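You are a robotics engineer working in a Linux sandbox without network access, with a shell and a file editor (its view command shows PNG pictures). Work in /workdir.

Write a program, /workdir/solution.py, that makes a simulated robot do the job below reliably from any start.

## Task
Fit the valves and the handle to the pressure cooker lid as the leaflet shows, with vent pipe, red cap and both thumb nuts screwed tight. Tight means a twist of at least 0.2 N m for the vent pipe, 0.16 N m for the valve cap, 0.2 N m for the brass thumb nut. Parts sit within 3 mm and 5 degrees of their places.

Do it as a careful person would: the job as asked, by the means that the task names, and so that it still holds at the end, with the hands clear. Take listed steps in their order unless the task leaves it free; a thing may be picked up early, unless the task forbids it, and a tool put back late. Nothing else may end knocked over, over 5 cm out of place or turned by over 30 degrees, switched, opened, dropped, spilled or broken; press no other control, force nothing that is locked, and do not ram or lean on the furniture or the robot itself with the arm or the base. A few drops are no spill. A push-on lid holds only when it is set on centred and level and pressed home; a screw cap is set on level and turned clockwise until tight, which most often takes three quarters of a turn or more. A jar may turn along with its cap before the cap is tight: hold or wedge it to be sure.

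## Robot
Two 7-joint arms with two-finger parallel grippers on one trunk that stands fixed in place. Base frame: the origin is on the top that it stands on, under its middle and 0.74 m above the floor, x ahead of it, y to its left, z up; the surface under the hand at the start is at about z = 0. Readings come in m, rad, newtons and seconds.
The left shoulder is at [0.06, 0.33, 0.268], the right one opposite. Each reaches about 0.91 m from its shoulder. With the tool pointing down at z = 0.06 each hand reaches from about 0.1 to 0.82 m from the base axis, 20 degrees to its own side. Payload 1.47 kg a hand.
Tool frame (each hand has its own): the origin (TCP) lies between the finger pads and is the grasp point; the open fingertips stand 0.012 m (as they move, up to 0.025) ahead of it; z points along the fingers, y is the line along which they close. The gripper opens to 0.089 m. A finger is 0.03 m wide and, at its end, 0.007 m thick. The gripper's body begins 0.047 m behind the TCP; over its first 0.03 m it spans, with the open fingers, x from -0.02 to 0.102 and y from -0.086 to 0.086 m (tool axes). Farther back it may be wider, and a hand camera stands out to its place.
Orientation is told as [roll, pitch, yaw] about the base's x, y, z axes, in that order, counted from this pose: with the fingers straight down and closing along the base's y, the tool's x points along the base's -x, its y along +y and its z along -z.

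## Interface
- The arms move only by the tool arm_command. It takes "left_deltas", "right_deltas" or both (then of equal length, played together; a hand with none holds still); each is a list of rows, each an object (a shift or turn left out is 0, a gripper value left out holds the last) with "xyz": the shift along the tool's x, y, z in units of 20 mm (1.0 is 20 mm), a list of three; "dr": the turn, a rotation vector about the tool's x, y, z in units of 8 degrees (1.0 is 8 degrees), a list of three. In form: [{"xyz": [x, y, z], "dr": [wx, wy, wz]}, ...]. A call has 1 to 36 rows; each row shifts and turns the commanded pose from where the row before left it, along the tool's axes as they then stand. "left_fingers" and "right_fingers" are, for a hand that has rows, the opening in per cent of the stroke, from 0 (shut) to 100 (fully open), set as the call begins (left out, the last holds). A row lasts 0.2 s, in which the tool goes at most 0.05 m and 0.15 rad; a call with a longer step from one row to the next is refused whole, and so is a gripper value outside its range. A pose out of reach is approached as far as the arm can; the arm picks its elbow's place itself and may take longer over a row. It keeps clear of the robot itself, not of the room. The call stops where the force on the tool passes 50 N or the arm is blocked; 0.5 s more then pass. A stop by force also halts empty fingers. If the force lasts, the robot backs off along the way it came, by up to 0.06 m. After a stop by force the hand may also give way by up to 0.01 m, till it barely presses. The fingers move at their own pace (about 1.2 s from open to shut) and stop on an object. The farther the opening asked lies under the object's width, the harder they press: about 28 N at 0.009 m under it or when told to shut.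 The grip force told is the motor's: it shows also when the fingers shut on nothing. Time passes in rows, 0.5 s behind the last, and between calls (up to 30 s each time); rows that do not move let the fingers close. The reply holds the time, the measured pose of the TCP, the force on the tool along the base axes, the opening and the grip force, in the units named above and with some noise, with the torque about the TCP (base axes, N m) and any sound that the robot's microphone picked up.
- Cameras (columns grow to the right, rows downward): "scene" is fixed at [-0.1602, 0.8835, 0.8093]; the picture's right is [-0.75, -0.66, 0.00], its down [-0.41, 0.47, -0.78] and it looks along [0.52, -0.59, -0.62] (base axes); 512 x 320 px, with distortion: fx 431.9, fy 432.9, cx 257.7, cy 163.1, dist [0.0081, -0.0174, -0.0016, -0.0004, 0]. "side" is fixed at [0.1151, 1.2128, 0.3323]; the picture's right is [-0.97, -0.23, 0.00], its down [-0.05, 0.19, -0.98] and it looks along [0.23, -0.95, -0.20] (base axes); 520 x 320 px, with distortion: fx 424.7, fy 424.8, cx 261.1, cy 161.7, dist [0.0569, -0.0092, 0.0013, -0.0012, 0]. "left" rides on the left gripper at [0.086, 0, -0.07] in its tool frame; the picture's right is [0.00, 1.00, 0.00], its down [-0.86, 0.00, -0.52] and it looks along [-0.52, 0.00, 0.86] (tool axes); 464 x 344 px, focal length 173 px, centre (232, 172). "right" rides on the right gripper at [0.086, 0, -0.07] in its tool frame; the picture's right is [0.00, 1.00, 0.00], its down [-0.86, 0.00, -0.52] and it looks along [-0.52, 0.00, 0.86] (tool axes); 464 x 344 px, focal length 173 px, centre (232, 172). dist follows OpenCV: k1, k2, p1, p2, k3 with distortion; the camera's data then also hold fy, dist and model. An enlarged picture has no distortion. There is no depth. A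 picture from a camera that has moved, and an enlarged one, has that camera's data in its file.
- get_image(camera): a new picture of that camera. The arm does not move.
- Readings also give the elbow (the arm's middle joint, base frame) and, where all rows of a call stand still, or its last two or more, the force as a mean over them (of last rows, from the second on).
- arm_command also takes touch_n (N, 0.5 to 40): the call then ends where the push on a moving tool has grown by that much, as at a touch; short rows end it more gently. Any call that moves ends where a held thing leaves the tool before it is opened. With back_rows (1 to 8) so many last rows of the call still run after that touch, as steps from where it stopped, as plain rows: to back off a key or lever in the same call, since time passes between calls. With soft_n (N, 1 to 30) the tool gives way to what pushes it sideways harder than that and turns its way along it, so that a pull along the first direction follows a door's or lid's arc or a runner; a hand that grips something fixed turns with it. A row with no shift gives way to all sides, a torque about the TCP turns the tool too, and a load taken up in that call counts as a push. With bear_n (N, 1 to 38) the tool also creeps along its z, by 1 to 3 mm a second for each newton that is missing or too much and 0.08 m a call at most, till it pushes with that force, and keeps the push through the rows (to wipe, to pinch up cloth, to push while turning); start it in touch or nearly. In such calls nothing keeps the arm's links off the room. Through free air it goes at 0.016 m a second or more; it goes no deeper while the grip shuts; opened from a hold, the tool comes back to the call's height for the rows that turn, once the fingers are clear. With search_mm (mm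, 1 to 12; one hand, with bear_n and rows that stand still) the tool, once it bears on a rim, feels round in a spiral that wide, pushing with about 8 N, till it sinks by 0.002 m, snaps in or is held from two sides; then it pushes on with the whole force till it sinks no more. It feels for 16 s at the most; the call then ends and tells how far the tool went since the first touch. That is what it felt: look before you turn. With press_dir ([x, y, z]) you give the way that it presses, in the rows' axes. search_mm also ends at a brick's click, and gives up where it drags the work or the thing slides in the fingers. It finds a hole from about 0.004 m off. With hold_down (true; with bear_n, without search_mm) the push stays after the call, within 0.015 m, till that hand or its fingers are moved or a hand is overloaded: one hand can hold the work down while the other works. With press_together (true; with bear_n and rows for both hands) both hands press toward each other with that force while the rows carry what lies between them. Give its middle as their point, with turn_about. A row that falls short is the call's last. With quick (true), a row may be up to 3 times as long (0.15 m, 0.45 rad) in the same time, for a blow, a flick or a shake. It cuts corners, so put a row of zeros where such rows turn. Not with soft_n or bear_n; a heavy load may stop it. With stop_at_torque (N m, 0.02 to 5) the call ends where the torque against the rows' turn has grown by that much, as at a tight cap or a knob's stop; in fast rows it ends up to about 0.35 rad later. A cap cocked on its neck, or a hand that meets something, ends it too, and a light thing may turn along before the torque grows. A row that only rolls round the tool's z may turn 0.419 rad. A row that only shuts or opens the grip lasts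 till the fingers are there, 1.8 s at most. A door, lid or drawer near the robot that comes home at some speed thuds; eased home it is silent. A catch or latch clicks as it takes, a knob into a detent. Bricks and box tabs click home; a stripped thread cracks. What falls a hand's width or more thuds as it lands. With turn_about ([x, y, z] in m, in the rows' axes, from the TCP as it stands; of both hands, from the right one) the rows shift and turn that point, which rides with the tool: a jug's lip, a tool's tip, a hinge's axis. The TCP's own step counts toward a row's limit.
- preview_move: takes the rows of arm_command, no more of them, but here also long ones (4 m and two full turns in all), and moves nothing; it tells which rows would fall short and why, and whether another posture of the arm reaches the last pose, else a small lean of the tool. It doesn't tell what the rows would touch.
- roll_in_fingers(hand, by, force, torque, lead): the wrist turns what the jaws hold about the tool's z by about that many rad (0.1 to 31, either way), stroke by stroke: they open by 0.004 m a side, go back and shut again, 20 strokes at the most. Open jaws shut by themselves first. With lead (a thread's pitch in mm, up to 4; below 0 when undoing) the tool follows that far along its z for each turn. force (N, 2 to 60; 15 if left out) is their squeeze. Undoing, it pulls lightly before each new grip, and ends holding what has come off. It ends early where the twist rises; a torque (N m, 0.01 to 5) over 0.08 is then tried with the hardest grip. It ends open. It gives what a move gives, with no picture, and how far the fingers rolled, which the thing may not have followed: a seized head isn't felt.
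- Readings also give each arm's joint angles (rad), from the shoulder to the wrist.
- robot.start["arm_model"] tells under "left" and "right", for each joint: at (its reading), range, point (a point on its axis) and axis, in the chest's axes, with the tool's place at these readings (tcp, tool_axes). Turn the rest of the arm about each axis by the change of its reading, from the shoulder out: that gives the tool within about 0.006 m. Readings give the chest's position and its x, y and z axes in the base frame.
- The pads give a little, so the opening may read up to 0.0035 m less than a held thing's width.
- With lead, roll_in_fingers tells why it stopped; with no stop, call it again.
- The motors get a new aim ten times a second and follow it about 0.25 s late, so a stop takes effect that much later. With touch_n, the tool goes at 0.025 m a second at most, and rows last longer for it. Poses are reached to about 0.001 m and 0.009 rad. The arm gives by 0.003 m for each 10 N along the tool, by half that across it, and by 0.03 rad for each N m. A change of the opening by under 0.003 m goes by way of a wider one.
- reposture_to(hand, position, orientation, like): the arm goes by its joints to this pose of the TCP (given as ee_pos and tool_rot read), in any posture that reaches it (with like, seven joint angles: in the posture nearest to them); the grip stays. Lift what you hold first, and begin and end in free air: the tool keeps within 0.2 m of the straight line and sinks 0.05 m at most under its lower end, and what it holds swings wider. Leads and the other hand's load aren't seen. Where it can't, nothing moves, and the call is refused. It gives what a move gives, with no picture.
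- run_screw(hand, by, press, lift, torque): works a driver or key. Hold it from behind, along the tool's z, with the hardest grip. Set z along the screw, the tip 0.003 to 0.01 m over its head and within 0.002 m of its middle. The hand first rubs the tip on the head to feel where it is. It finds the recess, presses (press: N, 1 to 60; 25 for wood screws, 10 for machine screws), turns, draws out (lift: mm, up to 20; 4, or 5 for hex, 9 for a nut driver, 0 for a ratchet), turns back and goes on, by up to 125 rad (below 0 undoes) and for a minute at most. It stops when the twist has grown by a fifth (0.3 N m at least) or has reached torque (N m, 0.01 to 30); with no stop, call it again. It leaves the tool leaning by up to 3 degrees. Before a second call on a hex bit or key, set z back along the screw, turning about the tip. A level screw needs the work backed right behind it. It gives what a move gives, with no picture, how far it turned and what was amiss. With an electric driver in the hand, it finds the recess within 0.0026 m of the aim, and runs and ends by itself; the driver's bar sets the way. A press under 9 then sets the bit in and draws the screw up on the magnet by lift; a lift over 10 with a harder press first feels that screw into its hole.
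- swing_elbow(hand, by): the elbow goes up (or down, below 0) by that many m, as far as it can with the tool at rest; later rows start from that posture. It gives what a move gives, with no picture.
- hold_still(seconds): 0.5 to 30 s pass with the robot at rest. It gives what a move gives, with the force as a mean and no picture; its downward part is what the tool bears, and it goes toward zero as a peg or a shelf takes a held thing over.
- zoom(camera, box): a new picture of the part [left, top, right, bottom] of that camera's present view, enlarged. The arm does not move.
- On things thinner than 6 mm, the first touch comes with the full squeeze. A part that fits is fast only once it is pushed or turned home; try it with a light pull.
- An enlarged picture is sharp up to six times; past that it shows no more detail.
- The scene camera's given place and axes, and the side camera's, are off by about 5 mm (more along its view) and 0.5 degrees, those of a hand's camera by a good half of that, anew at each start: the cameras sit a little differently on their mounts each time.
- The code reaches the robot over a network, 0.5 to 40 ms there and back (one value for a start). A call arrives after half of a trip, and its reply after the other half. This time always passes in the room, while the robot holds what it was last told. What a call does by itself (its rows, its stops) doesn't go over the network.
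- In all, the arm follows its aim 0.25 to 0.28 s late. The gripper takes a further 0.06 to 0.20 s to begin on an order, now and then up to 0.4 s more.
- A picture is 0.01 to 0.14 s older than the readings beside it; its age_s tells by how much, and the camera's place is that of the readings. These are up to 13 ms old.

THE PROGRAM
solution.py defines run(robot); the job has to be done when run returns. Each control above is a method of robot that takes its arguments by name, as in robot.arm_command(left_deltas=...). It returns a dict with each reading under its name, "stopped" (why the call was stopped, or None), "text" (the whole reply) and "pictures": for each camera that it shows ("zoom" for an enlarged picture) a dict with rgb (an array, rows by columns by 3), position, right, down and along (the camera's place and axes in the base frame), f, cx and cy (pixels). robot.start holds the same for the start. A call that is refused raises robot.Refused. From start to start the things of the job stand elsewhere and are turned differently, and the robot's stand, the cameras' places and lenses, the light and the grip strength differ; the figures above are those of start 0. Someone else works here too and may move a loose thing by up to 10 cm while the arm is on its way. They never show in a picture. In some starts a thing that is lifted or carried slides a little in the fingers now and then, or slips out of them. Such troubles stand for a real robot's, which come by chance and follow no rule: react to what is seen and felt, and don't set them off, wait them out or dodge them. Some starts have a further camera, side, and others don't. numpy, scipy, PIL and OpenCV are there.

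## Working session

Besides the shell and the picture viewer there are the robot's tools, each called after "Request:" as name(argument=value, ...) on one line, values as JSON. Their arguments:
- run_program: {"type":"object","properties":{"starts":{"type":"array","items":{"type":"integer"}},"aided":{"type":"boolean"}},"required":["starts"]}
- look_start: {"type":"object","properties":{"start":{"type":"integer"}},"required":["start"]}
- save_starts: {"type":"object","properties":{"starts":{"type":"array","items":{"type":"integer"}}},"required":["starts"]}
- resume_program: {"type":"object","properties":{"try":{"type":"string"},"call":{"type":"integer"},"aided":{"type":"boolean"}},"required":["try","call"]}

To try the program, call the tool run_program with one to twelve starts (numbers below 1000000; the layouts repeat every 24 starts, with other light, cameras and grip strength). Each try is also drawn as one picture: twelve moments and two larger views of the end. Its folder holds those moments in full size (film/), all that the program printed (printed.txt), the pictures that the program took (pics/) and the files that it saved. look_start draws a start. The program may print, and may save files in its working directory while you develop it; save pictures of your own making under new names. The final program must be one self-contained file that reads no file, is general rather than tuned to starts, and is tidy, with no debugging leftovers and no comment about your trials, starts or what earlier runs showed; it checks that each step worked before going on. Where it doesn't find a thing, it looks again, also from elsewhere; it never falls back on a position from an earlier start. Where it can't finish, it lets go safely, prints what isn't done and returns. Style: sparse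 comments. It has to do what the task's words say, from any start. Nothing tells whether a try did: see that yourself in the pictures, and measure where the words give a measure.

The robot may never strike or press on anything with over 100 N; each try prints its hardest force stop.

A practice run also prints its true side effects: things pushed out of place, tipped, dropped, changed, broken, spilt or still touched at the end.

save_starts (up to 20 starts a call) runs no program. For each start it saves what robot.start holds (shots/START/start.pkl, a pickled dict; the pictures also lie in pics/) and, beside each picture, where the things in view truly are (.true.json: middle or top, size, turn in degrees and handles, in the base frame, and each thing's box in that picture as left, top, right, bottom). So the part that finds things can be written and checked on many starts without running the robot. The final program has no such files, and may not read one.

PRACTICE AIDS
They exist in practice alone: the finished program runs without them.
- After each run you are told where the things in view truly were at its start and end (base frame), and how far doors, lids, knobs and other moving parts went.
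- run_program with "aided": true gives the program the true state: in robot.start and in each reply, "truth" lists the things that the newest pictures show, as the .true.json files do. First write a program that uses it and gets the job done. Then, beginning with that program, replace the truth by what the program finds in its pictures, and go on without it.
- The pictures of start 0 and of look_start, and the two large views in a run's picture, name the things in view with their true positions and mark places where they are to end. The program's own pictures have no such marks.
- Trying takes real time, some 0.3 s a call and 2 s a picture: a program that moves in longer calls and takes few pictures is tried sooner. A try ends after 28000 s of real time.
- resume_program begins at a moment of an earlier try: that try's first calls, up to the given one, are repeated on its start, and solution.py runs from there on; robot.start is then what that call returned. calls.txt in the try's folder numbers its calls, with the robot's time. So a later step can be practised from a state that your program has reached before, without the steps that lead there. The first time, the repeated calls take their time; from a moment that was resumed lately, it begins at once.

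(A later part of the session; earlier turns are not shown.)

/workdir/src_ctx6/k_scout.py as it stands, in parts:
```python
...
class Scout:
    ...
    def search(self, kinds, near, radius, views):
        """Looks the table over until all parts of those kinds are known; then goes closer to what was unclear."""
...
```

```bash
cd /workdir; python3 -c "
import pickle,re,numpy as np
d=pickle.load(open('runs/024_start2/col.pkl','rb'))
cur=None
for a,c,az,lean,yaw,t in d:
    m=re.search(r'\(row (\d+): ([^;]*)',t)
    k=(a,c,az,lean)
    if k!=cur: print(); print(k,end=': '); cur=k
    if m:
        n=int(m.group(1)); print('%d:%s%s'%(round(np.degrees(yaw)), 190-4*(n-2) if n>=2 else 'r1', '' if 'body' in m.group(2) else '('+m.group(2)[:18]+')'),end=' ')
    else: print('%d:%s'%(round(np.degrees(yaw)),t[:20]),end=' ')
"; echo; cat src/a_geom.py src/e_body.py src/f_room.py
```

```text
('left', 'left', 0, 0): 0:178 15:178 30:178 45:178 60:182 75:182 90:190 105:190 120:190 135:190 150:190 165:190 180:190 195:r1(joint 2, 7 at its ) 210:r1(joint 2, 7 at its ) 225:r1(joint 2, 7 at its ) 240:r1(joint 2, 7 at its ) 255:r1(joint 2, 7 at its ) 270:r1(joint 2, 7 at its ) 285:r1(joint 2, 7 at its ) 300:190(joint 2, 7 at its ) 315:190(joint 7 at its end) 330:174 345:174 
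('left', 'left', 0, 24): 0:130 180:86 
('left', 'left', 0, 48): 0:82 180:82 
('right', 'right', 0, 0): 0:190 15:190(joint 4, 7 at its ) 30:190(joint 4, 7 at its ) 45:190 60:190 75:190 90:190 105:186 120:182 135:182 150:178 165:178 180:174 195:r1(joint 2, 7 at its ) 210:r1(joint 2, 7 at its ) 225:r1(joint 2, 7 at its ) 240:r1(joint 2, 7 at its ) 255:r1(joint 2, 7 at its ) 270:r1(joint 2, 7 at its ) 285:r1(joint 2, 7 at its ) 300:190(joint 2, 7 at its ) 315:190 330:190 345:190 
('right', 'right', 0, 24): 0:134 180:86 
('right', 'right', 0, 48): 0:86 180:82 
('left', 'right', 0.5, 0): 0:174 15:174 30:170(the arm would meet) 45:170(the arm would meet) 60:170(the arm would meet) 75:170(the arm would meet) 90:170(the arm would meet) 105:170(the arm would meet) 120:170(the arm would meet) 135:170(the arm would meet) 150:170(the arm would meet) 165:r1(joint 7 at its end) 180:r1(joint 7 at its end) 195:r1(joint 7 at its end) 210:r1(joint 7 at its end) 225:r1(joint 7 at its end) 240:170(the arm would meet) 255:170(the arm would meet) 270:170(the arm would meet) 285:170(the arm would meet) 300:170(the arm would meet) 315:170(the arm would meet) 330:170(the arm would meet) 345:170(the arm would meet) 
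('left', 'right', 0.5, 24): 0:130 180:r1(joint 7 at its end) 
('left', 'right', 0.5, 48): 0:86 180:r1(joint 2, 7 at its ) 
"""Fits washer, vent pipe, plunger, cap, handle, thumb nuts and weight to the pressure cooker lid."""
from collections import Counter, namedtuple
from contextlib import suppress
from functools import cache
from itertools import islice, product

import cv2
import numpy as np
from scipy.optimize import least_squares
from scipy.spatial.distance import cdist
from scipy.spatial.transform import Rotation

MM = 0.001
UP = np.array([0.0, 0.0, 1.0])
TOOL_DOWN = np.diag([-1.0, 1.0, -1.0])


class Failed(Exception):
    """A step did not work."""


class Blocked(Failed):
    """An arm has found no way."""


def unit(v):
    return v / np.maximum(np.linalg.norm(v, axis=-1, keepdims=True), 1e-12)


def wrap(angle):
    return (angle + np.pi) % (2 * np.pi) - np.pi


def turn(vector):
    return cv2.Rodrigues(np.array(vector, float))[0]


def turn_of(matrix):
    return Rotation.from_matrix(matrix).as_rotvec()


def about_z(angle):
    return turn([0, 0, angle])


def about_y(angle):
    return turn([0, angle, 0])


def heading(v):
    return np.arctan2(v[1], v[0])


def angle_between(a, b):
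    return np.arccos(np.clip(unit(a) @ unit(b), -1, 1))


class Pose:
    def __init__(self, p=(0, 0, 0), R=np.eye(3)):
        self.p, self.R = np.array(p, float), np.array(R, float)

    def __matmul__(self, other):
        return Pose(self(other.p), self.R @ other.R)

    def __call__(self, points):
        return np.asarray(points) @ self.R.T + self.p

    def inverse(self):
        return Pose(-self.R.T @ self.p, self.R.T)

    def shifted(self, by):
        return Pose(self.p + by, self.R)

    @property
    def axis(self):
        return self.R[:, 2]


def aligning(a, b):
    """The shortest turn that takes direction a to direction b."""
    return turn(unit(np.cross(a, b)) * angle_between(a, b))


def tool_pose(p, yaw):
    return Pose(p, about_z(yaw) @ TOOL_DOWN)


def yaw_of(tool):
    return heading(tool.R[:, 1]) - np.pi / 2


# ---------------------------------------------------------------- the robot's body

HAND_CAMERA = Pose([0.086, 0, -0.07], about_y(np.radians(-31.1)) @ about_z(np.pi / 2))
STROKE = 0.089


def fingertip(width):
    """How far the fingertips stand ahead of the TCP."""
    return np.interp(width, [0, 0.013, 0.022, 0.031, 0.045, 0.062, 0.089],
                     [0.0243, 0.0254, 0.0254, 0.0248, 0.0235, 0.0206, 0.0124])


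def beads(a, b, radius, count):
    a, b = np.array([*a, radius]), np.array([*b, radius])
    return a + np.arange(count)[:, None] / (count - 1) * (b - a)


@cache
def finger_balls(width):
    """Balls (x, y, z, r) in the tool frame that fill the fingers."""
    tip, half, out = fingertip(width), width / 2, []
    for side in -1, 1:
        for back, r in (0.0035, 0.0035), (0.010, 0.0038), (0.018, 0.0045), (0.027, 0.006), (0.037, 0.007):
            y = side * (half + r)
            out.append(beads([r - 0.015, y, tip - back], [0.015 - r, y, tip - back], r, 5 if r < 0.005 else 3))
        for y in side * (half + 0.001), side * (half + 0.006):
            out.append(beads([-0.014, y, tip - 0.001], [0.014, y, tip - 0.001], 0.001, 7))
    return np.vstack(out)


@cache
def hand_balls(width):
    """The same for knuckles, body, camera and wrist."""
    tip, half = fingertip(width), width / 2
    out = [beads([0.086, 0, -0.072], [0.04, 0, -0.12], 0.022, 4), beads([0, 0, -0.13], [0, 0, -0.26], 0.047, 4),
           beads([-0.05, 0, -0.09], [-0.05, 0, -0.12], 0.027, 2)]
    for side in -1, 1:
        out += [beads([0, side * (half + 0.016), tip - 0.055], [0, side * (half + 0.026), tip - 0.075], 0.018, 3),
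                beads([0, side * (half + 0.026), tip - 0.075], [0, side * 0.035, -0.085], 0.018, 3),
                [[0, side * 0.016, -0.087, 0.038]]]
    return np.vstack(out)


# the hand as the robot keeps it from its own body: open, and with more room round the palm and the camera
PALM = np.array([0, 0, -0.06, 0.077])
OPEN_HAND = np.vstack([hand_balls(STROKE), finger_balls(STROKE)[::4], PALM, [*HAND_CAMERA.p, 0.039]])
MAST = np.vstack([beads([0, 0, 0.02], [0, 0, 0.07], 0.05, 3), beads([0.03, 0, 0.1], [-0.09, 0, 0.1], 0.04, 5),
                  beads([0, 0, 0.11], [-0.17, 0, 0.75], 0.028, 18), beads([-0.17, 0, 0.8], [-0.05, 0, 0.95], 0.1, 3)])


def placed(pose, balls):
    return np.c_[pose(balls[:, :3]), balls[:, 3]]


def ball_gap(a, b):
    return (cdist(a[:, :3], b[:, :3]) - a[:, 3:] - b[:, 3]).min()


class Chain:
    """The kinematics of an arm."""

    def __init__(self, model, chest):
        self.at, self.range = np.array(model["at"]), np.array(model["range"])
        self.points, self.axes = chest(model["point"]), unit(np.array(model["axis"]) @ chest.R.T)
        self.tool = chest @ Pose(model["tcp"], Rotation.from_matrix(np.array(model["tool_axes"]).T).as_matrix())
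        self.cross = np.array([np.cross(np.eye(3), a) for a in self.axes])
        self.shoulder, self.sense = self.points[0], np.sign(self.axes[6] @ self.tool.axis)
        foot = self.shoulder * [1, 1, 0]
        self.column = np.vstack([beads(foot + 0.02 * UP, foot + 0.28 * UP, 0.05, 11),
                                 [[*(foot - 0.03 * UP), 0.072], [*(foot + [-0.075, 0, 0.03]), 0.035]]])
        self.turret = np.array([[*(self.shoulder + 0.05 * UP), 0.14]])

    def forward(self, q):
        """The tool's pose, and a point on each joint's axis and its direction."""
        a = (np.asarray(q) - self.at)[:, None, None]
        turns = np.eye(3) + np.sin(a) * self.cross + (1 - np.cos(a)) * self.cross @ self.cross
        R, t, points, axes = np.eye(3), np.zeros(3), [], []
        for point, axis, step in zip(self.points, self.axes, turns):
            points.append(R @ point + t)
            axes.append(R @ axis)
            R = R @ step
            t = points[-1] - R @ point
        return Pose(t, R) @ self.tool, np.array(points), np.array(axes)

    def inverse(self, goal, q=None, swivel=0.0):
        """Joints for a tool pose, near q or else with the elbow up; None if there are none."""
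        away = goal.p - 0.247 * goal.axis - self.shoulder
        if np.linalg.norm(away) > 0.725:
            return None
        if q is None:
            far = np.linalg.norm(away[:2])
            q = [np.sign(self.axes[0, 2]) * heading(away), 3 * far - 1.3, swivel, 3.6 - 3.3 * far, 0, 0.9, 0]
            q[6] = self.spin_for(q, goal)
        q, free = np.array(q, float), [0, 1, 3, 4, 5, 6]
        for _ in range(30):
            pose, points, axes = self.forward(q)
            error = np.r_[goal.p - pose.p, 0.3 * cv2.Rodrigues(goal.R @ pose.R.T)[0].ravel()]
            if np.linalg.norm(error) < 3e-4:
                q = wrap(q)
                return q if ((q > self.range[:, 0] + 0.05) & (q < self.range[:, 1] - 0.05)).all() else None
            J = np.vstack([np.cross(axes, pose.p - points).T, 0.3 * axes.T])[:, free]
            step = J.T @ np.linalg.solve(J @ J.T + 1e-4 * np.eye(6), error)
            q[free] += step * min(1, 0.5 / np.abs(step).max())
        return None

    def spin_for(self, q, goal):
        return self.sense * heading(self.forward(q)[0].R.T @ goal.R[:, 0])

    def links(self, q):
        """The tool's pose and balls for the upper arm and for the forearm."""
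        pose, (shoulder, _, upper, elbow, wrist, _, flange), axes = self.forward(q)
        up, out = unit(upper - shoulder), axes[4] * np.sign(axes[4] @ (wrist - elbow))
        axes = axes * np.sign(axes[0, 2])
        bend, root = shoulder + 0.07 * axes[1], wrist - 0.24 * out
        upper_arm = [beads(bend, bend + 0.1 * up, 0.052, 3), beads(shoulder + 0.16 * up, elbow, 0.052, 4)]
        forearm = [beads(elbow - 0.065 * axes[3], root - 0.04 * axes[3], 0.05, 3),
                   beads(root, wrist - 0.12 * out, 0.046, 3),
                   beads(wrist - 0.09 * out - 0.04 * axes[5], wrist - 0.06 * axes[5], 0.042, 3),
                   beads(wrist, flange - 0.097 * pose.axis, 0.044, 3)]
        return pose, np.vstack(upper_arm), np.vstack(forearm)


# ---------------------------------------------------------------- what stands where

class Thing:
    def __init__(self, kind, pose):
        self.kind, self.pose = kind, pose
        self.shape = BOARD if kind == "board" else SHAPES[kind]

    @property
    def middle(self):
        return self.pose(self.shape.middle)


class Room:
    def __init__(self):
        self.map, self.views = TableMap(), []
        self.table, self.half, self.walls = Pose(), np.ones(2), []
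        self.lid = self.leaflet = None
        self.loose, self.last_seen = [], {}
        self.keep_off = [np.zeros(3)]  # places near which nothing is put down
        self.on_lid = dict(ON_LID)

    def read_map(self):
        """Takes lid and leaflet from the map; tells whether they were plain to see."""
        if self.map.sure.sum() * self.map.CELL ** 2 < 0.1:
            return False
        lid_rating, lid = self.map.lid()
        leaflet_rating, self.leaflet = self.map.leaflet(lid)
        self.lid = Pose(lid)
        self.add_view()
        return min(lid_rating, leaflet_rating) > 1.5

    def add_view(self, view=None):
        """Brings leaflet and walls up to date; only the side that the leaflet faces is taken to be open."""
        if view:
            self.map.add(view)
            self.views.append(view)
        fit = refine(self.views[-8:], LEAFLET, self.leaflet, np.array([0.02, 0.02, 0, 0, 0, 0.08]),
                     reaches=(12, 8, 5, 3, 2))
        if np.linalg.norm(fit.p - self.leaflet.p) < 0.04:
            self.leaflet = fit
        self.table, self.half = self.map.outline()
        self.walls = []
        for k, side in (0, -1), (0, 1), (1, -1), (1, 1):
            normal = side * self.table.R[:, k]
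            behind = normal @ self.leaflet.R[:, 1]
            edge = max(normal @ self.table.p + self.half[k], 0.06 * normal[0] + 0.33 * abs(normal[1]) + 0.07)
            if behind > -0.7:
                self.walls.append((normal, edge + (-0.005 if behind > 0.7 else 0.08)))

    def site(self, step, height=None):
        return self.lid @ Pose([*step.spot, LID.height + (step.rise if height is None else height)])

    def on_table(self, P, inset=0.0):
        return (np.abs(self.table.inverse()(P)[..., :2]) < self.half - inset).all(-1)

    def solids(self, skip=()):
        out = [(t.shape, t.pose) for t in self.loose if t not in skip]
        if self.lid:
            out += [(LID, self.lid)] + [(s, self.lid @ p) for name, (s, p) in self.on_lid.items() if name not in skip]
        return out

    def gap_to_things(self, balls, skip=()):
        """The gap from balls to the table and all on it but the leaflet."""
        gap = (balls[:, 2] - balls[:, 3]).min()
        if gap < 0.16:
            for shape, pose in self.solids(skip):
                near = np.linalg.norm(balls[:, :3] - pose(shape.middle), axis=1) - balls[:, 3] < shape.reach + gap
                if near.any():
                    gap = min(gap, (shape.distance((balls[near, :3] - pose.p) @ pose.R) - balls[near, 3]).min())
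        return gap

    def gap_to_leaflet(self, balls):
        if self.leaflet is None:
            return (balls[:, 2] - balls[:, 3]).min() - 0.19
        return (LEAFLET.distance(self.leaflet.inverse()(balls[:, :3])) - balls[:, 3]).min()

    def gap_to_walls(self, balls):
        return min([(offset - balls[:, :3] @ normal - balls[:, 3]).min() for normal, offset in self.walls] + [1.0])

    def from_lid(self, P):
        return np.linalg.norm((P - self.lid.p)[..., :2], axis=-1)

    def level(self, spot):
        """The height of what a part would rest on there."""
        out = self.from_lid(spot)
        if out < LID.radius:
            return np.interp(-out, -LID.profile[1:, 0], LID.profile[1:, 1])
        for board in (t for t in self.loose if t.kind == "board"):
            local = board.pose.inverse()(spot)[:2]
            under = ((local > BOARD.low[:, :2]) & (local < BOARD.high[:, :2])).all(1)
            if under.any():
                return BOARD.high[under, 2].max()
        return 0.0

    def levels(self, spot, kind):
        """The heights that a part seen about there may rest at."""
        levels, out = {self.level(spot)}, self.from_lid(spot)
        if abs(out - 0.135) < 0.03:
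            levels |= {0.0, LID.height}
        if kind == "washer" and out > LID.radius:
            levels.add(WASHER_ON_BOARD[2])
        return sorted(levels)

    def forget(self, thing):
        self.loose = [other for other in self.loose if other is not thing]
        self.last_seen[thing.kind] = thing.middle

    def free_spots(self, near, reach, shoulders, skip=()):
        """Places on the table with room round them; first those near a point and handy for one of the shoulders."""
        x, y = np.meshgrid(np.arange(0.1, 0.8, 0.02), np.arange(-0.8, 0.8, 0.02))
        spots = np.c_[x.ravel(), y.ravel(), np.zeros(x.size)]
        gap = np.min([shape.distance(pose.inverse()(spots + 0.004 * UP)) for shape, pose in self.solids(skip)], axis=0)
        apart = cdist(spots, self.keep_off).min(1) - reach
        free = (self.on_table(spots, reach + 0.07) & (gap > reach + 0.03) & (apart > 0.15)
                & (LEAFLET.distance(self.leaflet.inverse()(spots)) > reach + 0.06))
        away = cdist(spots[:, :2], np.array(shoulders)[:, :2])
        cost = (np.linalg.norm((spots - near)[:, :2], axis=1) + 3 * np.maximum(0, reach + 0.07 - gap)
                + 2 * np.maximum(0, 0.25 - apart) + 5 * np.maximum(0, np.abs(away - 0.43) - 0.13).min(1))
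        picked = []
        for spot in spots[free][np.argsort(cost[free])]:
            if all(np.linalg.norm(spot - other) > 0.07 for other in picked):
                picked.append(spot)
        return picked
```

```bash
cd /workdir; cat src/g_arm.py src/h_grasp.py
```

```text
# ---------------------------------------------------------------- an arm

Course = namedtuple("Course", "cost arm poses postures width")
APART = 0.026  # the least gap between the two arms


def row(shift, spin):
    return {"xyz": (shift / 0.02).tolist(), "dr": (spin / np.radians(8)).tolist()}


class Arm:
    def __init__(self, robot, side, room, readings):
        self.robot, self.side, self.room, self.readings = robot, side, room, readings
        chest = Pose(readings["chest position"], np.array(readings["chest axes"]).T)
        self.chain = Chain(readings["arm_model"][side], chest)
        self.other = None
        self.mount, self.calibrated = Pose(), False
        self.wood, self.grey = wood_and_grey(View(readings["pictures"][side]))
        self.load, self.gripped = None, 0.0  # a Thing whose pose is in the tool frame, and the opening round it
        self.bias = np.zeros(3)  # the camera's place tells the tool's a little better than its own reading
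        self.moving = False
        self.setbacks, self.refused, self.random = 0, [], np.random.default_rng(len(side))
        azimuths = np.sign(self.chain.shoulder[1]) * np.radians(np.arange(-60, 151, 15))
        spots = (0.3, 0.36), (0.42, 0.36), (0.3, 0.2), (0.42, 0.2), (0.2, 0.25), (0.22, 0.42)
        self.waiting = [q for q in (self.posture_at(a, *spot) for a, spot in product(azimuths, spots)) if q is not None]
        room.keep_off.append(self.chain.shoulder * [1, 1, 0])

    def whim(self):
        """Chance in a choice, so that what has just failed is tried in another way."""
        return min(2, self.setbacks / 2) * self.random.random()

    def call(self, control, **arguments):
        try:
            reply = getattr(self.robot, control)(**arguments)
        except self.robot.Refused as refusal:
            trace("", x=refused(self, control, arguments, refusal) or "")
            if "like" in arguments:
                self.refused += [np.array(arguments["like"]), (self.q + arguments["like"]) / 2]
            raise Blocked(f"refused: {refusal}")
        self.readings.update(reply)
        self.moving = control not in ("hold_still", "zoom", "get_image")
        note(self, control, arguments, reply)
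        for arm in self, self.other:
            if arm.load and abs(arm.width - arm.gripped) > 0.005:
                kind, arm.gripped = arm.load.kind, arm.width
                if arm.width < 0.003:
                    arm.give_up_load()
                raise Failed(f"the {kind} has slipped")
        return reply

    def give_up_load(self):
        thing, self.load = Thing(self.load.kind, self.pose @ self.load.pose), None
        self.room.last_seen[thing.kind] = thing.middle
        return thing

    @property
    def pose(self):
        R = Rotation.from_euler("xyz", self.readings[self.side + "_tool_rot"]).as_matrix()
        return Pose(self.readings[self.side + "_ee_pos"] + self.bias, R @ TOOL_DOWN)

    @property
    def yaw(self):
        return yaw_of(self.pose)

    @property
    def q(self):
        return np.array(self.readings[self.side + "_joint angles"])

    @property
    def width(self):
        return self.readings[self.side + "_gripper_width"]

    @property
    def spin(self):
        """The last joint's angle, clockwise as the hand sees it."""
        return self.q[6] * self.chain.sense

    def command(self, rows, width=None, **options):
        """Tells why the rows stopped short, if they did."""
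        if width is not None:
            options[self.side + "_fingers"] = float(np.clip(100 * width / STROKE, 0, 100))
        return self.call("arm_command", **{self.side + "_deltas": rows}, **options)["stopped"]

    def move(self, goal, step=0.02, **options):
        start = self.pose
        shift, spin = goal.p - start.p, turn_of(start.R.T @ goal.R)
        count = int(np.clip(np.ceil(max(np.linalg.norm(shift) / step, np.linalg.norm(spin) / 0.1)), 1, 36))
        return self.command([row((start.R @ turn(spin * k / count)).T @ shift / count, spin / count)
                             for k in range(count)], **options)

    def roll(self, angle, width, torque, sink, pace=0.41):
        """Sets the fingers, then rolls the hand as it sinks. Tells how far it rolled and whether it met the torque."""
        count, yaw = int(np.ceil(abs(angle) / pace + 1e-6)), self.yaw
        stopped = self.command([{}] + [row(UP * sink / count, UP * angle / count)] * count, width, stop_at_torque=torque)
        if stopped and "torque" not in stopped:
            raise Failed(stopped)
        return angle / 2 + wrap(yaw - self.yaw - angle / 2), bool(stopped)

    def roll_range(self):
        """Between which spins the hand may roll where it is; the other arm makes way."""
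        floor, ends = np.minimum(0, self.gaps(self.q, self.room.on_lid)) - 0.002, []
        for way in -self.chain.sense, self.chain.sense:
            q, step = self.q, np.eye(7)[6] * 0.1 * way
            while way * q[6] < 1.8 and (self.gaps(q + step, self.room.on_lid) >= floor).all():
                q = q + step
            ends.append(q)
        self.claim(self.between(*ends))
        return [self.chain.sense * q[6] for q in ends]

    def settle(self, goal, point=(0, 0, 0), within=0.5 * MM, tries=4):
        """Corrects until a point of the tool, seen from above, is where goal has it."""
        points = np.atleast_2d(point)
        for attempt in range(tries):
            error = self.pose(points) - goal(points)
            if np.linalg.norm(error[:, :2], axis=1).max() < within and np.abs(error[:, 2]).max() < 1.2 * MM:
                return
            gain = 1 if attempt == 0 else 0.7
            now = self.pose
            self.move(Pose(now.p + gain * (goal.p - now.p), turn(gain * turn_of(goal.R @ now.R.T)) @ now.R))
        if np.linalg.norm(self.pose.p - goal.p) > 3.5 * MM:
            self.refused.append(self.q)
            raise Failed(f"the {self.side} hand does not get where it is sent")

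    def fingers(self, width):
        if abs(width - self.width) > 0.003:
            self.command([{}], width)

    def lift(self, by=0.07):
        self.move(self.pose.shifted(UP * by))

    def let_go(self):
        if self.load:
            self.give_up_load()
        self.fingers(self.gripped + 0.007)
        self.lift()

    def lift_off(self):
        """Lifts what is gripped a little, and tells whether it came alone; if not, sets it back."""
        start = self.pose
        self.move(start.shifted(0.008 * UP), step=0.002)
        self.rest()
        alone = self.readings[self.side + "_contact_force"][2] > -4
        if not alone:
            self.move(start, step=0.001)
        return alone

    def rest(self):
        if self.moving:
            self.call("hold_still", seconds=0.5)

    def look(self, at=None, radius=0.0):
        """A picture from the hand, enlarged round a point if one is given."""
        self.rest()
        if at is None:
            return self.view_of(self.call("get_image", camera=self.side)["pictures"][self.side])
        x, y, z = (self.pose @ HAND_CAMERA @ self.mount).inverse()(at)
        z = max(z, 0.02)
        half = np.array([1.35, 1]) * np.clip(173 * radius * np.linalg.norm([x, y, z]) / z ** 2, 29, 171)
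        middle = np.clip([232 + 173 * x / z, 172 + 173 * y / z], half, [464, 344] - half)
        box = np.r_[middle - half, middle + half].round().astype(int).tolist()
        return self.view_of(self.call("zoom", camera=self.side, box=box)["pictures"]["zoom"], at)

    def view_of(self, picture, at=None):
        view, width = View(picture, self.mount), round(self.width, 3)
        view.tool, view.wood, view.grey = view.told @ HAND_CAMERA.inverse(), self.wood, self.grey
        self.bias = self.bias + view.tool.p - self.pose.p
        hand = np.vstack([finger_balls(width), hand_balls(width)[10:]])
        hand[:, 3] += 1.5 * MM if self.calibrated else 5 * MM
        rest = np.vstack([*self.chain.links(self.q)[1:], self.other.balls(), MAST, self.chain.column,
                          self.other.chain.column])
        if at is not None:
            rest = rest[(view.depth(rest[:, :3]) < view.depth(at)) & (rest[:, 2] > 0)]
        view.blind = view.cover(np.vstack([placed(self.pose, hand), rest]))
        return view

    def tips(self, pose, width):
        """Balls for the fingers and what they hold."""
        balls = finger_balls(round(width, 3))[::4]
        if self.load:
            balls = np.vstack([balls, np.pad(self.load.pose(self.load.shape.corners), ((0, 0), (0, 1)))])
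        return placed(pose, balls)

    def balls(self, q=None):
        pose, upper, fore = self.chain.links(self.q if q is None else q)
        links = np.vstack([upper[3:], fore]) + [0, 0, 0, 0.01]
        hand = np.vstack([hand_balls(round(self.width, 3)), PALM - [0, 0, 0, 0.022]])
        return np.vstack([upper[:3], links, placed(pose, hand), self.tips(pose, self.width)])

    def hand_gaps(self, pose, width, skip=()):
        """Spare clearances of the hand alone at a pose."""
        room, columns = self.room, np.vstack([self.chain.column, self.other.chain.column])
        hand, fingers = (placed(pose, f(round(width, 3))) for f in (hand_balls, finger_balls))
        whole = np.vstack([hand, self.tips(pose, width)])
        return [room.gap_to_things(fingers, skip), room.gap_to_things(hand, skip) - 0.004,
                room.gap_to_leaflet(whole) - 0.012, room.gap_to_walls(whole), ball_gap(whole, MAST) - 0.003,
                ball_gap(np.vstack([whole, placed(pose, OPEN_HAND)]), columns) - 0.01]

    def link_gaps(self, q):
        """Spare clearances of the links from all but the other arm's moving links."""
        pose, upper, fore = self.chain.links(q)
        links, hand = np.vstack([upper[3:], fore]), placed(pose, hand_balls(0.05))
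        return [self.room.gap_to_walls(links), self.room.gap_to_leaflet(links) - 0.02,
                (links[:, 2] - links[:, 3]).min() - 0.1, ball_gap(links, MAST) - 0.005,
                ball_gap(links, self.other.chain.column) - 0.015, ball_gap(fore[6:], self.chain.column),
                ball_gap(hand, np.vstack([upper, fore[:6]])),
                min([np.abs(q - refused).max() for refused in self.refused], default=1) - 0.12]

    def gaps(self, q, skip=()):
        return self.link_gaps(q) + self.hand_gaps(self.chain.forward(q)[0], self.width, skip)

    def transit_gaps(self, q, others=None):
        tips = self.tips(self.chain.forward(q)[0], self.width)
        return np.array(self.gaps(q) + [self.room.gap_to_things(tips) - 0.02, self.room.gap_to_leaflet(tips) - 0.03,
                                        1 if others is None else ball_gap(self.balls(q), others) - APART])

    def postures(self, poses):
        """Joints for poses that follow each other in short straight moves, and what they cost; or None."""
        for swivel in 0, 0.5, -0.5:
            q, found, gap = None, [], 1.0
            for pose in poses:
                q = self.chain.inverse(pose, q, swivel)
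                if q is None or abs(q[6]) > 2.65 or (found and np.abs(q - found[-1]).max() > 1.8):
                    return None
                found.append(q)
                gap = min(gap, *self.link_gaps(q))
                if gap < 0:
                    break
            else:
                q = np.array(found)
                cost = (0.08 * (q[:, 6] ** 2).max() + 3 * max(0, q[:, 3].max() - 2.6) + 2 * max(0, 0.7 - q[:, 3].min())
                        + 10 * max(0, 0.05 - gap) + abs(swivel))
                return found, cost
        return None

    def best(self, options, width=STROKE, skip=(), shut=None):
        """The cheapest course among options of (cost, poses), or None."""
        def fits(pose, opening):
            return min(self.hand_gaps(pose, opening, skip)) >= 0

        best = None
        for cost, poses in sorted(((cost + self.whim(), poses) for cost, poses in options), key=lambda o: o[0]):
            if best and cost >= best.cost:
                break
            if not all(fits(pose, width) for pose in poses[::-1]) or (shut and not fits(poses[-1], shut)):
                continue
            found = self.postures(poses)
            if found:
                balls = np.vstack([self.balls(q) for q in found[0]])
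                crowding = max(0, 0.02 - ball_gap(balls, self.other.chain.turret))
                cost += found[1] + 30 * crowding + sum(0.25 for more in (0.008, 0.02) if not fits(poses[-1], width + more))
                if (best is None or cost < best.cost) and (not crowding or list(self.other.refuges(balls, 1))):
                    best = Course(cost, self, poses, found[0], width)
        return best

    @staticmethod
    def between(a, b):
        return np.linspace(a, b, 2 + int(np.abs((b - a) * [1, 1, 1, 1, 0.6, 0.6, 0.3]).max() / 0.04))

    def posture_at(self, azimuth, radius, height):
        spot = self.chain.shoulder * [1, 1, 0] + about_z(azimuth) @ [radius, 0, height]
        return self.chain.inverse(tool_pose(spot, azimuth + np.pi))

    def route(self, goal, others=None):
        """Postures that lead to goal in clear joint moves."""
        start = self.q
        floor = np.minimum(0, np.minimum(self.transit_gaps(start, others), self.transit_gaps(goal, others))) - 0.002

        def clear(*path):
            steps = np.vstack([self.between(a, b) for a, b in zip(path, path[1:])])
            return all((self.transit_gaps(q, others) >= floor).all() for q in np.vstack([steps[3::7], steps]))

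        def raised(q, height):
            pose = self.chain.forward(q)[0]
            inward = unit((self.chain.shoulder - pose.p) * [1, 1, 0])
            for pull in 0, 0.05, 0.1:
                higher = self.chain.inverse(pose.shifted(UP * max(0, height - pose.p[2]) + pull * inward), q)
                if higher is not None:
                    return higher
            return q

        if clear(start, goal):
            return [goal]
        trees = [[start]], [[goal]]
        for height in 0.17, 0.25, 0.34, 0.42:
            a, b = raised(start, height), raised(goal, height)
            for path in [a, goal], [b, goal], [a, b, goal]:
                if clear(start, *path):
                    return path
            for tree, q in zip(trees, (a, b)):
                tree += [tree[0] + [q]] * clear(tree[0][0], q)
        random = self.random
        for _ in range(400):
            via = self.posture_at(0, random.uniform(0.2, 0.55), random.uniform(0.12, 0.45))
            if via is None:
                continue
            via[[0, 2, 6]] = (start + random.random(7) * (goal - start) + random.normal(0, 0.5, 7))[[0, 2, 6]]
            if np.abs(via).max() > 2.9 or self.transit_gaps(via, others).min() < 0:
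                continue
            links = []
            for tree in trees:
                nearest = sorted(tree, key=lambda path: np.abs(path[-1] - via)[:6].sum() + 0.5 * len(path))[:3]
                links.append(next((path for path in nearest if clear(path[-1], via)), None))
                if links[-1]:
                    tree.append(links[-1] + [via])
            if all(links):
                return links[0][1:] + [via] + links[1][::-1]
        raise Blocked(f"no clear way for the {self.side} arm")

    def follow(self, path, last=None):
        for goal in path:
            start = self.q
            if np.abs(goal - start).max() < 0.004:
                continue
            trace = np.array([self.chain.forward(q)[0].p for q in np.linspace(start, goal, 9)])
            legs = int(np.ceil(np.linalg.norm(np.diff(trace, axis=0), axis=1).sum() / 0.35 + 1e-6))
            for k, q in enumerate(np.linspace(start, goal, legs + 1)[1:], 1):
                pose = last if last and goal is path[-1] and k == legs else self.chain.forward(q)[0]
                turns = Rotation.from_matrix(pose.R @ TOOL_DOWN).as_euler("xyz")
                reply = self.call("reposture_to", hand=self.side, position=pose.p.tolist(),
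                                  orientation=turns.tolist(), like=q.tolist())
                if reply["stopped"]:
                    raise Failed(reply["stopped"])

    def advance(self, course):
        """Goes to the beginning of a course through free air, with the other arm out of the way of it all."""
        path = self.route(course.postures[0])
        swept = [q for a, b in zip([self.q] + path, path) for q in self.between(a, b)[::2]]
        if not self.other.make_way(np.vstack([self.balls(q) for q in swept + course.postures])):
            self.claim(course.postures)
            path = self.route(course.postures[0], self.other.balls())
        self.follow(path, course.poses[0])

    def travel(self, course):
        """The same; if the arms stand in each other's way, both draw back first."""
        try:
            self.advance(course)
        except Blocked:
            trace("BLOCKED")
            for arm in self, self.other:
                arm.make_way(np.vstack([arm.other.balls(), arm.other.chain.turret]) + [0, 0, 0, 0.07])
            self.advance(course)

    def claim(self, postures):
        if not self.other.make_way(np.vstack([self.balls(q) for q in postures])):
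            raise Blocked(f"the {self.other.side} arm can't make way")

    def refuges(self, balls, count):
        """The best few postures in which to wait away from balls."""
        rated = []
        for q in self.waiting:
            q = np.r_[q[:6], np.clip(self.q[6], -1.6, 1.6)]
            gap = ball_gap(self.balls(q), balls)
            if gap > APART:
                rated.append((min(gap, 0.15) - 0.02 * np.abs(q - self.q).max(), q))
        return islice((q for _, q in sorted(rated, key=lambda r: -r[0]) if self.transit_gaps(q).min() > 0.005), count)

    def make_way(self, balls):
        """Moves away from balls if need be; tells whether the arm is clear of them."""
        if ball_gap(self.balls(), balls) > APART + 0.02:
            return True
        for q in self.refuges(np.vstack([balls, self.other.balls()]), 5):
            with suppress(Blocked):
                self.follow(self.route(q, self.other.balls()))
                break
        return ball_gap(self.balls(), balls) > APART - 0.004


# ---------------------------------------------------------------- ways to hold and to put down

Grip = namedtuple("Grip", "span foot top tips")  # width and heights of the band for the pads; heights for the fingertips
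GRIPS = {kind: Grip(span * MM, foot * MM, top * MM, np.array(tips) * MM) for kind, (span, foot, top, tips) in {
    "washer": (25.3, 0, 4, [-2.5, -1.2, 0.8]),
    "vent pipe": (26.6, 0, 14, [4, 8]),
    "plunger": (12.8, 11.5, 21, [13]),
    "cap": (27.6, 0, 26, [8, 14]),
    "handle": (26, 39, 49, [32]),
    "handle leg": (9, 12, 32, []),
    "nut": (25.3, 3.6, 15, [5, 9]),
    "weight": (31.8, 0, 19, [5, 11])}.items()}
LEGS = [Pose([x * MM, 0, 0], about_z(np.pi / 2)) for x in (-45.5, 45.5)]
HOVER = 0.07
STEEPEST = np.radians(53)
YAWS = np.radians(np.arange(0, 360, 15))


def stance(pose):
    """0 for a part that stands, 1 for one that lies and 2 for one that is upside down."""
    return round(angle_between(pose.axis, UP) / (np.pi / 2))


def held(thing, tool):
    return Thing(thing.kind, tool.inverse() @ thing.pose)


def span(load):
    """How wide a held part is between the pads."""
    x, _, z = np.abs(load.pose.R[1]) > 0.7
    return load.shape.height if z else GRIPS["handle leg" if x and load.kind == "handle" else load.kind].span


def resting(load):
    """How what is held can be put down: standing, unless the tool would lean too far for that."""
    axis, lean = TOOL_DOWN @ load.pose.axis, 0
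    if abs(axis[1]) < 0.7:
        tilt = np.arctan2(axis[0], axis[2])
        lean = next(a for a in np.copysign([0, np.pi / 2, np.pi], tilt) - tilt if abs(a) <= STEEPEST)
    R = about_y(lean) @ TOOL_DOWN @ load.pose.R
    return Pose(-R @ load.shape.middle * [1, 1, 0] - UP * load.shape.lowest(R), R)


def grip_frames(thing):
    """The band for the pads, and its frames: z along it, y the line along which the pads close."""
    pose = thing.pose
    if thing.kind == "handle":
        grip, frames = ("handle leg", [pose @ leg for leg in LEGS]) if stance(pose) else ("handle", [pose])
        return GRIPS[grip], [frame @ Pose(R=about_z(spin)) for frame in frames for spin in (0, np.pi)]
    y = unit(np.cross(UP, pose.axis) + [0, 1e-9, 0])
    frame = Pose(pose.p, np.c_[np.cross(y, pose.axis), y, pose.axis])
    return GRIPS[thing.kind], [frame @ Pose(R=about_z(spin)) for spin in YAWS]


def approach(cost, pose):
    return cost + 2 * angle_between(pose.axis, -UP), [pose.shifted(UP * HOVER), pose]


def axial_holds(thing):
    """Options of (cost, [pose above, pose round the part]) for holding a standing part along its axis."""
    grip, frames = grip_frames(thing)
    return [approach(0.6 * rank ** 2, frame @ Pose(UP * (height + fingertip(grip.span)), TOOL_DOWN))
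            for frame in frames if abs(frame.R[2, 1]) < 0.4 for rank, height in enumerate(grip.tips)]


def slanted_holds(thing, level, slant):
    """The same at an angle to its axis. The pads get as much to hold as they can while their corners clear the
    table, both as the part rests now and as it will be put down."""
    grip, frames = grip_frames(thing)
    R = about_y(slant) @ TOOL_DOWN
    out, height = np.meshgrid(np.arange(-20, 20, 0.5) * MM, np.arange(grip.foot - 0.02, grip.top + 0.02, 0.5 * MM))
    edge = np.c_[out.ravel(), np.zeros(out.size), height.ravel()]
    corners = edge[:, None] + np.outer([-0.015, 0.015], R[:, 0])
    x, _, z = np.moveaxis((np.linspace(grip.foot, grip.top, 20)[:, None] * UP - edge[:, None]) @ R, -1, 0)
    depth = np.clip(np.min([0.015 - np.abs(x), -z, 0.028 + z], axis=0), 0, 8 * MM)
    aside = x.mean(1)
    merit = np.sqrt(depth).mean(1) * ((depth > 0).mean(1) * (grip.top - grip.foot) > 2.2 * MM) * (1 - 10 * abs(aside))
    options = []
    for frame in frames:
        _, sideways, forward = (frame.R @ R)[2]
        if forward < -np.cos(STEEPEST) and abs(sideways) < 0.1:
            then = resting(held(thing, frame @ Pose(R=R))) @ thing.pose.inverse() @ frame
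            drop = 8 * MM * (stance(then) == 1)
            clear = np.minimum(frame(corners)[..., 2] - level, then(corners)[..., 2] + drop).min(1) > 1.2 * MM
            for least in np.array([0, 5, -5, 10, -10]) * MM:
                rated = merit * clear * (aside * least >= least ** 2)
                if rated.any():
                    tcp = edge[rated.argmax()] - fingertip(grip.span) * R[:, 2]
                    options.append(approach(150 * abs(least), frame @ Pose(tcp, R)))
    return options


def end_holds(thing, level):
    """The same with the pads on the two ends of a lying part, for when something stands close beside it."""
    tcp = np.array([*thing.middle[:2], level + 1.5 * MM + fingertip(thing.shape.height)])
    tools = [tool_pose(tcp, heading(thing.pose.axis) + quarter) for quarter in (-np.pi / 2, np.pi / 2)]
    return [approach(2 + 100 * abs(aside), tool.shifted(aside * tool.R[:, 0]))
            for tool in tools for aside in np.array([0, 6, -6, 11, -11]) * MM]


def other_holds(thing, level, righting):
    """Groups of holds that let a part be turned up by a quarter, or else be moved as it rests."""
    angles = 90 * stance(thing.pose) - np.array([50, 40] if righting else [0, 12, -12, 24, -24, 36, -36, 48, -48])
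    groups = [slanted_holds(thing, level, slant) for slant in np.radians(sorted({*angles, *-angles} - {-180}))]
    if not righting and stance(thing.pose) == 1 and thing.kind != "handle":
        groups.append(end_holds(thing, level))
    return [group for group in groups if group]


def placings(load, rest, yaws=YAWS, above=HOVER):
    """Options for bringing what is held to the pose rest, turned about the upright by any of yaws."""
    poses = [Pose(rest.p, about_z(yaw) @ rest.R) @ load.pose.inverse() for yaw in yaws]
    lift = max(0, 1.2 * MM - poses[0](np.array([[x, 0, 0.0255] for x in (-0.015, 0.015)]))[:, 2].min())
    return [(0, [pose.shifted(UP * above), pose.shifted(UP * lift)]) for pose in poses]
```

```bash
cd /workdir; cat src/k_scout.py src/k_wrench.py
```

```text
def is_on(step, pose):
    """Whether a part is upright on its fitting; its pose is counted from the lid's top there."""
    return np.hypot(*pose.p[:2]) < 0.01 and pose.p[2] < step.meets and angle_between(pose.axis, UP) < np.radians(8)


def is_home(step, pose):
    return is_on(step, pose) and abs(pose.p[2] - step.rise) < 2.5 * MM


class Scout:
    """Keeps what the room knows of the lid and the loose parts up to date."""

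    def __init__(self, room, arms):
        self.room, self.arms = room, arms

    def cheapest(self, options):
        courses = [arm.best(options, arm.width) for arm in self.arms]
        return min(filter(None, courses), key=lambda c: c.cost, default=None)

    def get_bearings(self, pictures):
        room = self.room
        room.map.add(View(pictures["scene"]))
        for twist in 0, 1.5, -3:
            for arm in self.arms:
                if twist:
                    arm.move(Pose(arm.pose.p, about_z(twist) @ arm.pose.R))
                view = arm.look() if twist else arm.view_of(pictures[arm.side])
                room.map.add(view)
                room.views.append(view)
            if room.read_map():
                return
        raise Failed("the lid and the leaflet can't be made out")

    def find_lid(self):
        room = self.room
        fittings = Assembly(list(room.on_lid.values()))
        for spot in (-0.03, 0, 0.22), (0.06, 0, 0.26), (-0.06, 0, 0.3), (0.02, 0.06, 0.3):
            course = self.cheapest(viewpoints(room.lid(UP * LID.height), np.array(spot)))
            if not course:
                continue
            course.arm.travel(course)
            for radius in 0.27, 0.19:
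                view = course.arm.look(room.lid(UP * LID.height), radius)
                lid, rim = locate(view, LID, room.lid, 0.12)
                far, room.lid = np.linalg.norm(lid.p - room.lid.p) > 0.02, lid if rim > 0.4 else room.lid
                if not far:
                    break
            guesses = slide(view, fittings, [Pose(lid.p, about_z(a)) for a in np.radians(np.arange(0, 360, 3))], 0.007)
            fits = [refine([view], fittings, guess, RESTING, reaches=(3, 2, 2)) for guess in guesses]
            support, lid = max(((view.support(fittings, fit), fit) for fit in fits), key=lambda r: r[0])
            trace("lid", view, (LID, lid), (fittings, lid), rim=rim, support=support, p=lid.p * 1000, yaw=np.degrees(heading(lid.R[:, 0])))
            if rim > 0.4 and support > 0.35:
                room.lid = lid
                return
        raise Failed("the lid can't be found")

    def mark(self, name):
        """One thing on the lid, in its own frame, with the others as cover; and its pose."""
        return self.among_fittings(*self.room.on_lid[name])

    def among_fittings(self, shape, pose):
        members = [(s, pose.inverse() @ p) for s, p in self.room.on_lid.values()]
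        return Assembly(members + [(shape, Pose())], [(shape, Pose())]), self.room.lid @ pose

    def sight(self, arm, name, view=None):
        shape, pose = self.mark(name)
        view = view or arm.look(pose(shape.middle), 0.035)
        seen, support = locate(view, shape, pose, 0.012)
        trace("mark " + name, view, (shape, seen), support=support, d=(seen.p - pose.p) * 1000)
        if support < 0.4:
            raise Failed(f"the {name} is not where it was")
        return self.room.on_lid[name][1].p, seen.p

    def visit(self, arm, name):
        course = view_course(arm, (self.room.lid @ self.room.on_lid[name][1]).p, 0.065, arm.yaw)
        if not course:
            raise Failed(f"no good view of the {name}")
        arm.travel(course)
        return self.sight(arm, name)

    def align_lid(self, *sightings):
        """Sets the lid's pose from one or two pairs of a point on it and where that was seen."""
        lid = self.room.lid
        own, seen = np.moveaxis(sightings, 1, 0)
        believed = lid(own)
        R = about_z(heading(seen[-1] - seen[0]) - heading(believed[-1] - believed[0]))
        self.room.lid = Pose((R @ (lid.p - believed.mean(0)) + seen.mean(0)) * [1, 1, 0], R @ lid.R)
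        trace("align", d=(self.room.lid.p - lid.p) * 1000, turn=np.degrees(turn_of(R)[2]), p=self.room.lid.p * 1000, yaw=np.degrees(heading(self.room.lid.R[:, 0])))

    def calibrate(self, arm):
        """Calibrates a hand's camera on a fitting of the lid, or else on a standing part."""
        room = self.room
        marks = [(room.on_lid[name][0], room.lid @ room.on_lid[name][1], name) for name in ("seat", "stub")]
        marks += [(t.shape, t.pose, None) for t in room.loose if t.kind in ("nut", "cap") and t.pose.axis[2] > 0.999]
        for shape, pose, name in marks:
            courses = not arm.calibrated and calibration_courses(arm, shape, pose)
            if courses:
                seen = calibrate(arm, courses, shape, pose, shape.height)
                if name:
                    self.align_lid((room.on_lid[name][1].p, seen.p))

    def missing(self):
        """The kinds of part that are still to be fitted and whose whereabouts are unknown."""
        known = self.room.loose + [arm.load for arm in self.arms if arm.load]
        wanted = Counter(step.kind for step in STEPS if step.name not in self.room.on_lid)
        return set(wanted - Counter(thing.kind for thing in known))

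    def explains(self, spot):
        """Whether a spot is of no further interest."""
        near = [t.shape.distance(t.pose.inverse()(spot.middle)) for t in self.room.loose if t.kind != "board"]
        return not spot.kinds & self.missing() or min(near, default=1) < 0.008

    def identify(self, arm, spot):
        room, long = self.room, "handle" in spot.kinds
        view = arm.look(spot.middle, 0.15 if long else spot.radius + 0.025)
        within = max(0.02, 0.11 - spot.radius) if long else spot.radius + 0.005
        merit, thing = recognise([view], room, spot.kinds & self.missing(), spot.middle, within)
        trace("identify " + thing.kind, view, (thing.shape, thing.pose), merit=merit, p=thing.middle * 1000, axis=thing.pose.axis)
        if merit > (0.85 if long else 0.95):
            room.loose.append(thing)
            if thing.kind == "washer":
                self.find_board(arm, thing)
        return merit

    def find_board(self, arm, washer):
        room, view = self.room, arm.look(washer.middle, 0.15)
        support, board = board_under(view, washer)
        trace("board", view, (BOARD, board.pose), support=support, p=board.pose.p * 1000, yaw=np.degrees(heading(board.pose.R[:, 0])))
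        if support > 0.62:
            room.loose = [thing for thing in room.loose if thing.kind != "board"] + [board]
            washer.pose = board.pose @ Pose(WASHER_ON_BOARD)

    def search(self, kinds, near, radius, views):
        """Looks the table over until all parts of those kinds are known; then goes closer to what was unclear."""
        search, unclear = Search(self.room, near, radius), []
        for _ in range(views):
            course = kinds & self.missing() and search.next_course(self.arms)
            if not course:
                break
            course.arm.travel(course)
            view = course.arm.look()
            self.room.add_view(view)
            trace("wide", view, side=course.arm.side, p=course.poses[0].p)
            for spot in search.spots(view):
                if not self.explains(spot):
                    unclear.append((self.identify(course.arm, spot), spot))
        for _, spot in sorted(unclear, key=lambda u: -u[0]):
            if spot.kinds & kinds and not self.explains(spot):
                courses = [view_course(arm, spot.middle, spot.radius, arm.yaw) for arm in self.arms]
                course = min(filter(None, courses), key=lambda c: c.cost, default=None)
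                if course:
                    course.arm.travel(course)
                    self.identify(course.arm, spot)

    def find(self, kind):
        """A loose part of that kind; any that is unaccounted for is looked for first."""
        room = self.room
        for radius, views in (0.14, 2), (0.3, 4), (0.7, 10):
            if kind in self.missing() and (kind in room.last_seen or radius > 0.5):
                self.search({kind}, room.last_seen.get(kind, room.lid.p), radius, views)
        for thing in room.loose:
            if thing.kind == kind:
                return thing
        raise Failed(f"the {kind} can't be found")

    def examine(self, thing, arms, yaw):
        """Looks at a part from close by and corrects its pose."""
        views = two_views(arms, thing.middle, thing.shape.reach + 0.005, yaw)
        if not views:
            return
        merit, seen = recognise(views, self.room, [thing.kind], thing.middle, 0.02)
        trace("examine " + thing.kind, views[0], (seen.shape, seen.pose), merit=merit, d=(seen.middle - thing.middle) * 1000, axis=seen.pose.axis, views=len(views))
        trace("examine", views[-1], (seen.shape, seen.pose))
        if merit < 0.8:
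            self.room.forget(thing)
            raise Failed(f"the {thing.kind} is not where it was")
        thing.pose = seen.pose

    def inspect(self, step, arms):
        """Sees from two sides how a part sits on its fitting, counted from the lid's top; None if it isn't there."""
        site, top = self.room.site(step), self.room.site(step, 0)
        shape, _ = self.among_fittings(SHAPES[step.kind], self.room.lid.inverse() @ site)
        views = two_views(arms, site(shape.middle), SHAPES[step.kind].reach, arms[0].yaw)
        if len(views) < 2:
            raise Failed(f"no good view of the {step.name}")
        rated = []
        for lift in np.arange(0, step.meets - step.rise + 2 * MM, 3 * MM):
            guess = site.shifted(UP * lift)
            for start in [guess] + [locate(view, shape, guess, 4 * MM)[0] for view in views]:
                fit = refine(views, shape, start, LOOSE)
                merit = np.mean([view.support(shape, fit) for view in views])
                rated.append((merit + 0.08 * is_home(step, top.inverse() @ fit), top.inverse() @ fit))
        merit, seen = max(rated, key=lambda r: r[0])
        trace("inspect", views[0], (shape, top @ seen), merit=merit, p=seen.p * 1000, tilt=np.degrees(angle_between(seen.axis, UP)), other=max([m for m, f in rated if abs(f.p[2] - seen.p[2]) > 2.5 * MM], default=0))
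        trace("inspect", views[1], (shape, top @ seen))
        return seen if merit > 0.6 else None


# ---------------------------------------------------------------- screwing

class Wrench:
    """A hand that turns the part that it grips on its thread, stroke by stroke."""

    def __init__(self, arm, step, height):
        self.arm, self.step, self.span = arm, step, GRIPS[step.kind].span
        self.height = height  # of the part, reckoned from the turns
        self.base = arm.pose.p[2] - height
        arm.give_up_load()
        self.ends = arm.roll_range()

    def level(self, height):
        """The height for the TCP when the part is at that height."""
        return self.base + np.clip(height, self.step.rise - 1.5 * MM, self.step.sits + 0.5 * MM)

    def stroke(self, angle, width, torque, pace=0.41, new_grip=False):
        """Turns by that angle or as far as the wrist can; tells whether the torque was met."""
        arm, way, lead = self.arm, int(np.sign(angle)), self.step.pitch / (2 * np.pi)
        begin, end = self.ends[::way]
        if new_grip or way * (end - arm.spin) < 1:
            arm.roll(begin - arm.spin, self.span + 0.005, 0.12, 0.6 * (arm.pose.p[2] - self.level(self.height)))
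        angle = way * min(abs(angle), abs(end - arm.spin))
        sink = self.level(self.height) - self.level(self.height - lead * angle)
        rolled, met = arm.roll(angle, width, torque, sink, pace)
        self.height -= lead * rolled
        if abs(arm.width - self.span) > 0.003:
            raise Failed(f"the fingers have lost the {self.step.name}")
        return met

    def tighten(self):
        """Tells whether the part came tight before its thread should have run out."""
        for _ in range(80):
            spent = self.height < self.step.rise - 3 * MM
            if spent or self.stroke(2 * np.pi, self.span - 0.004, 0.12):
                tight = any(self.stroke(1, 0, more * TIGHT, pace=0.03, new_grip=True) for more in (1.4, 1.1))
                if tight or spent:
                    return tight
        return False

    def undo(self):
        for _ in range(40):
            if self.height > self.step.sits + 2 * MM or self.stroke(-2 * np.pi, 0, 2.5 * TIGHT):
                return
```

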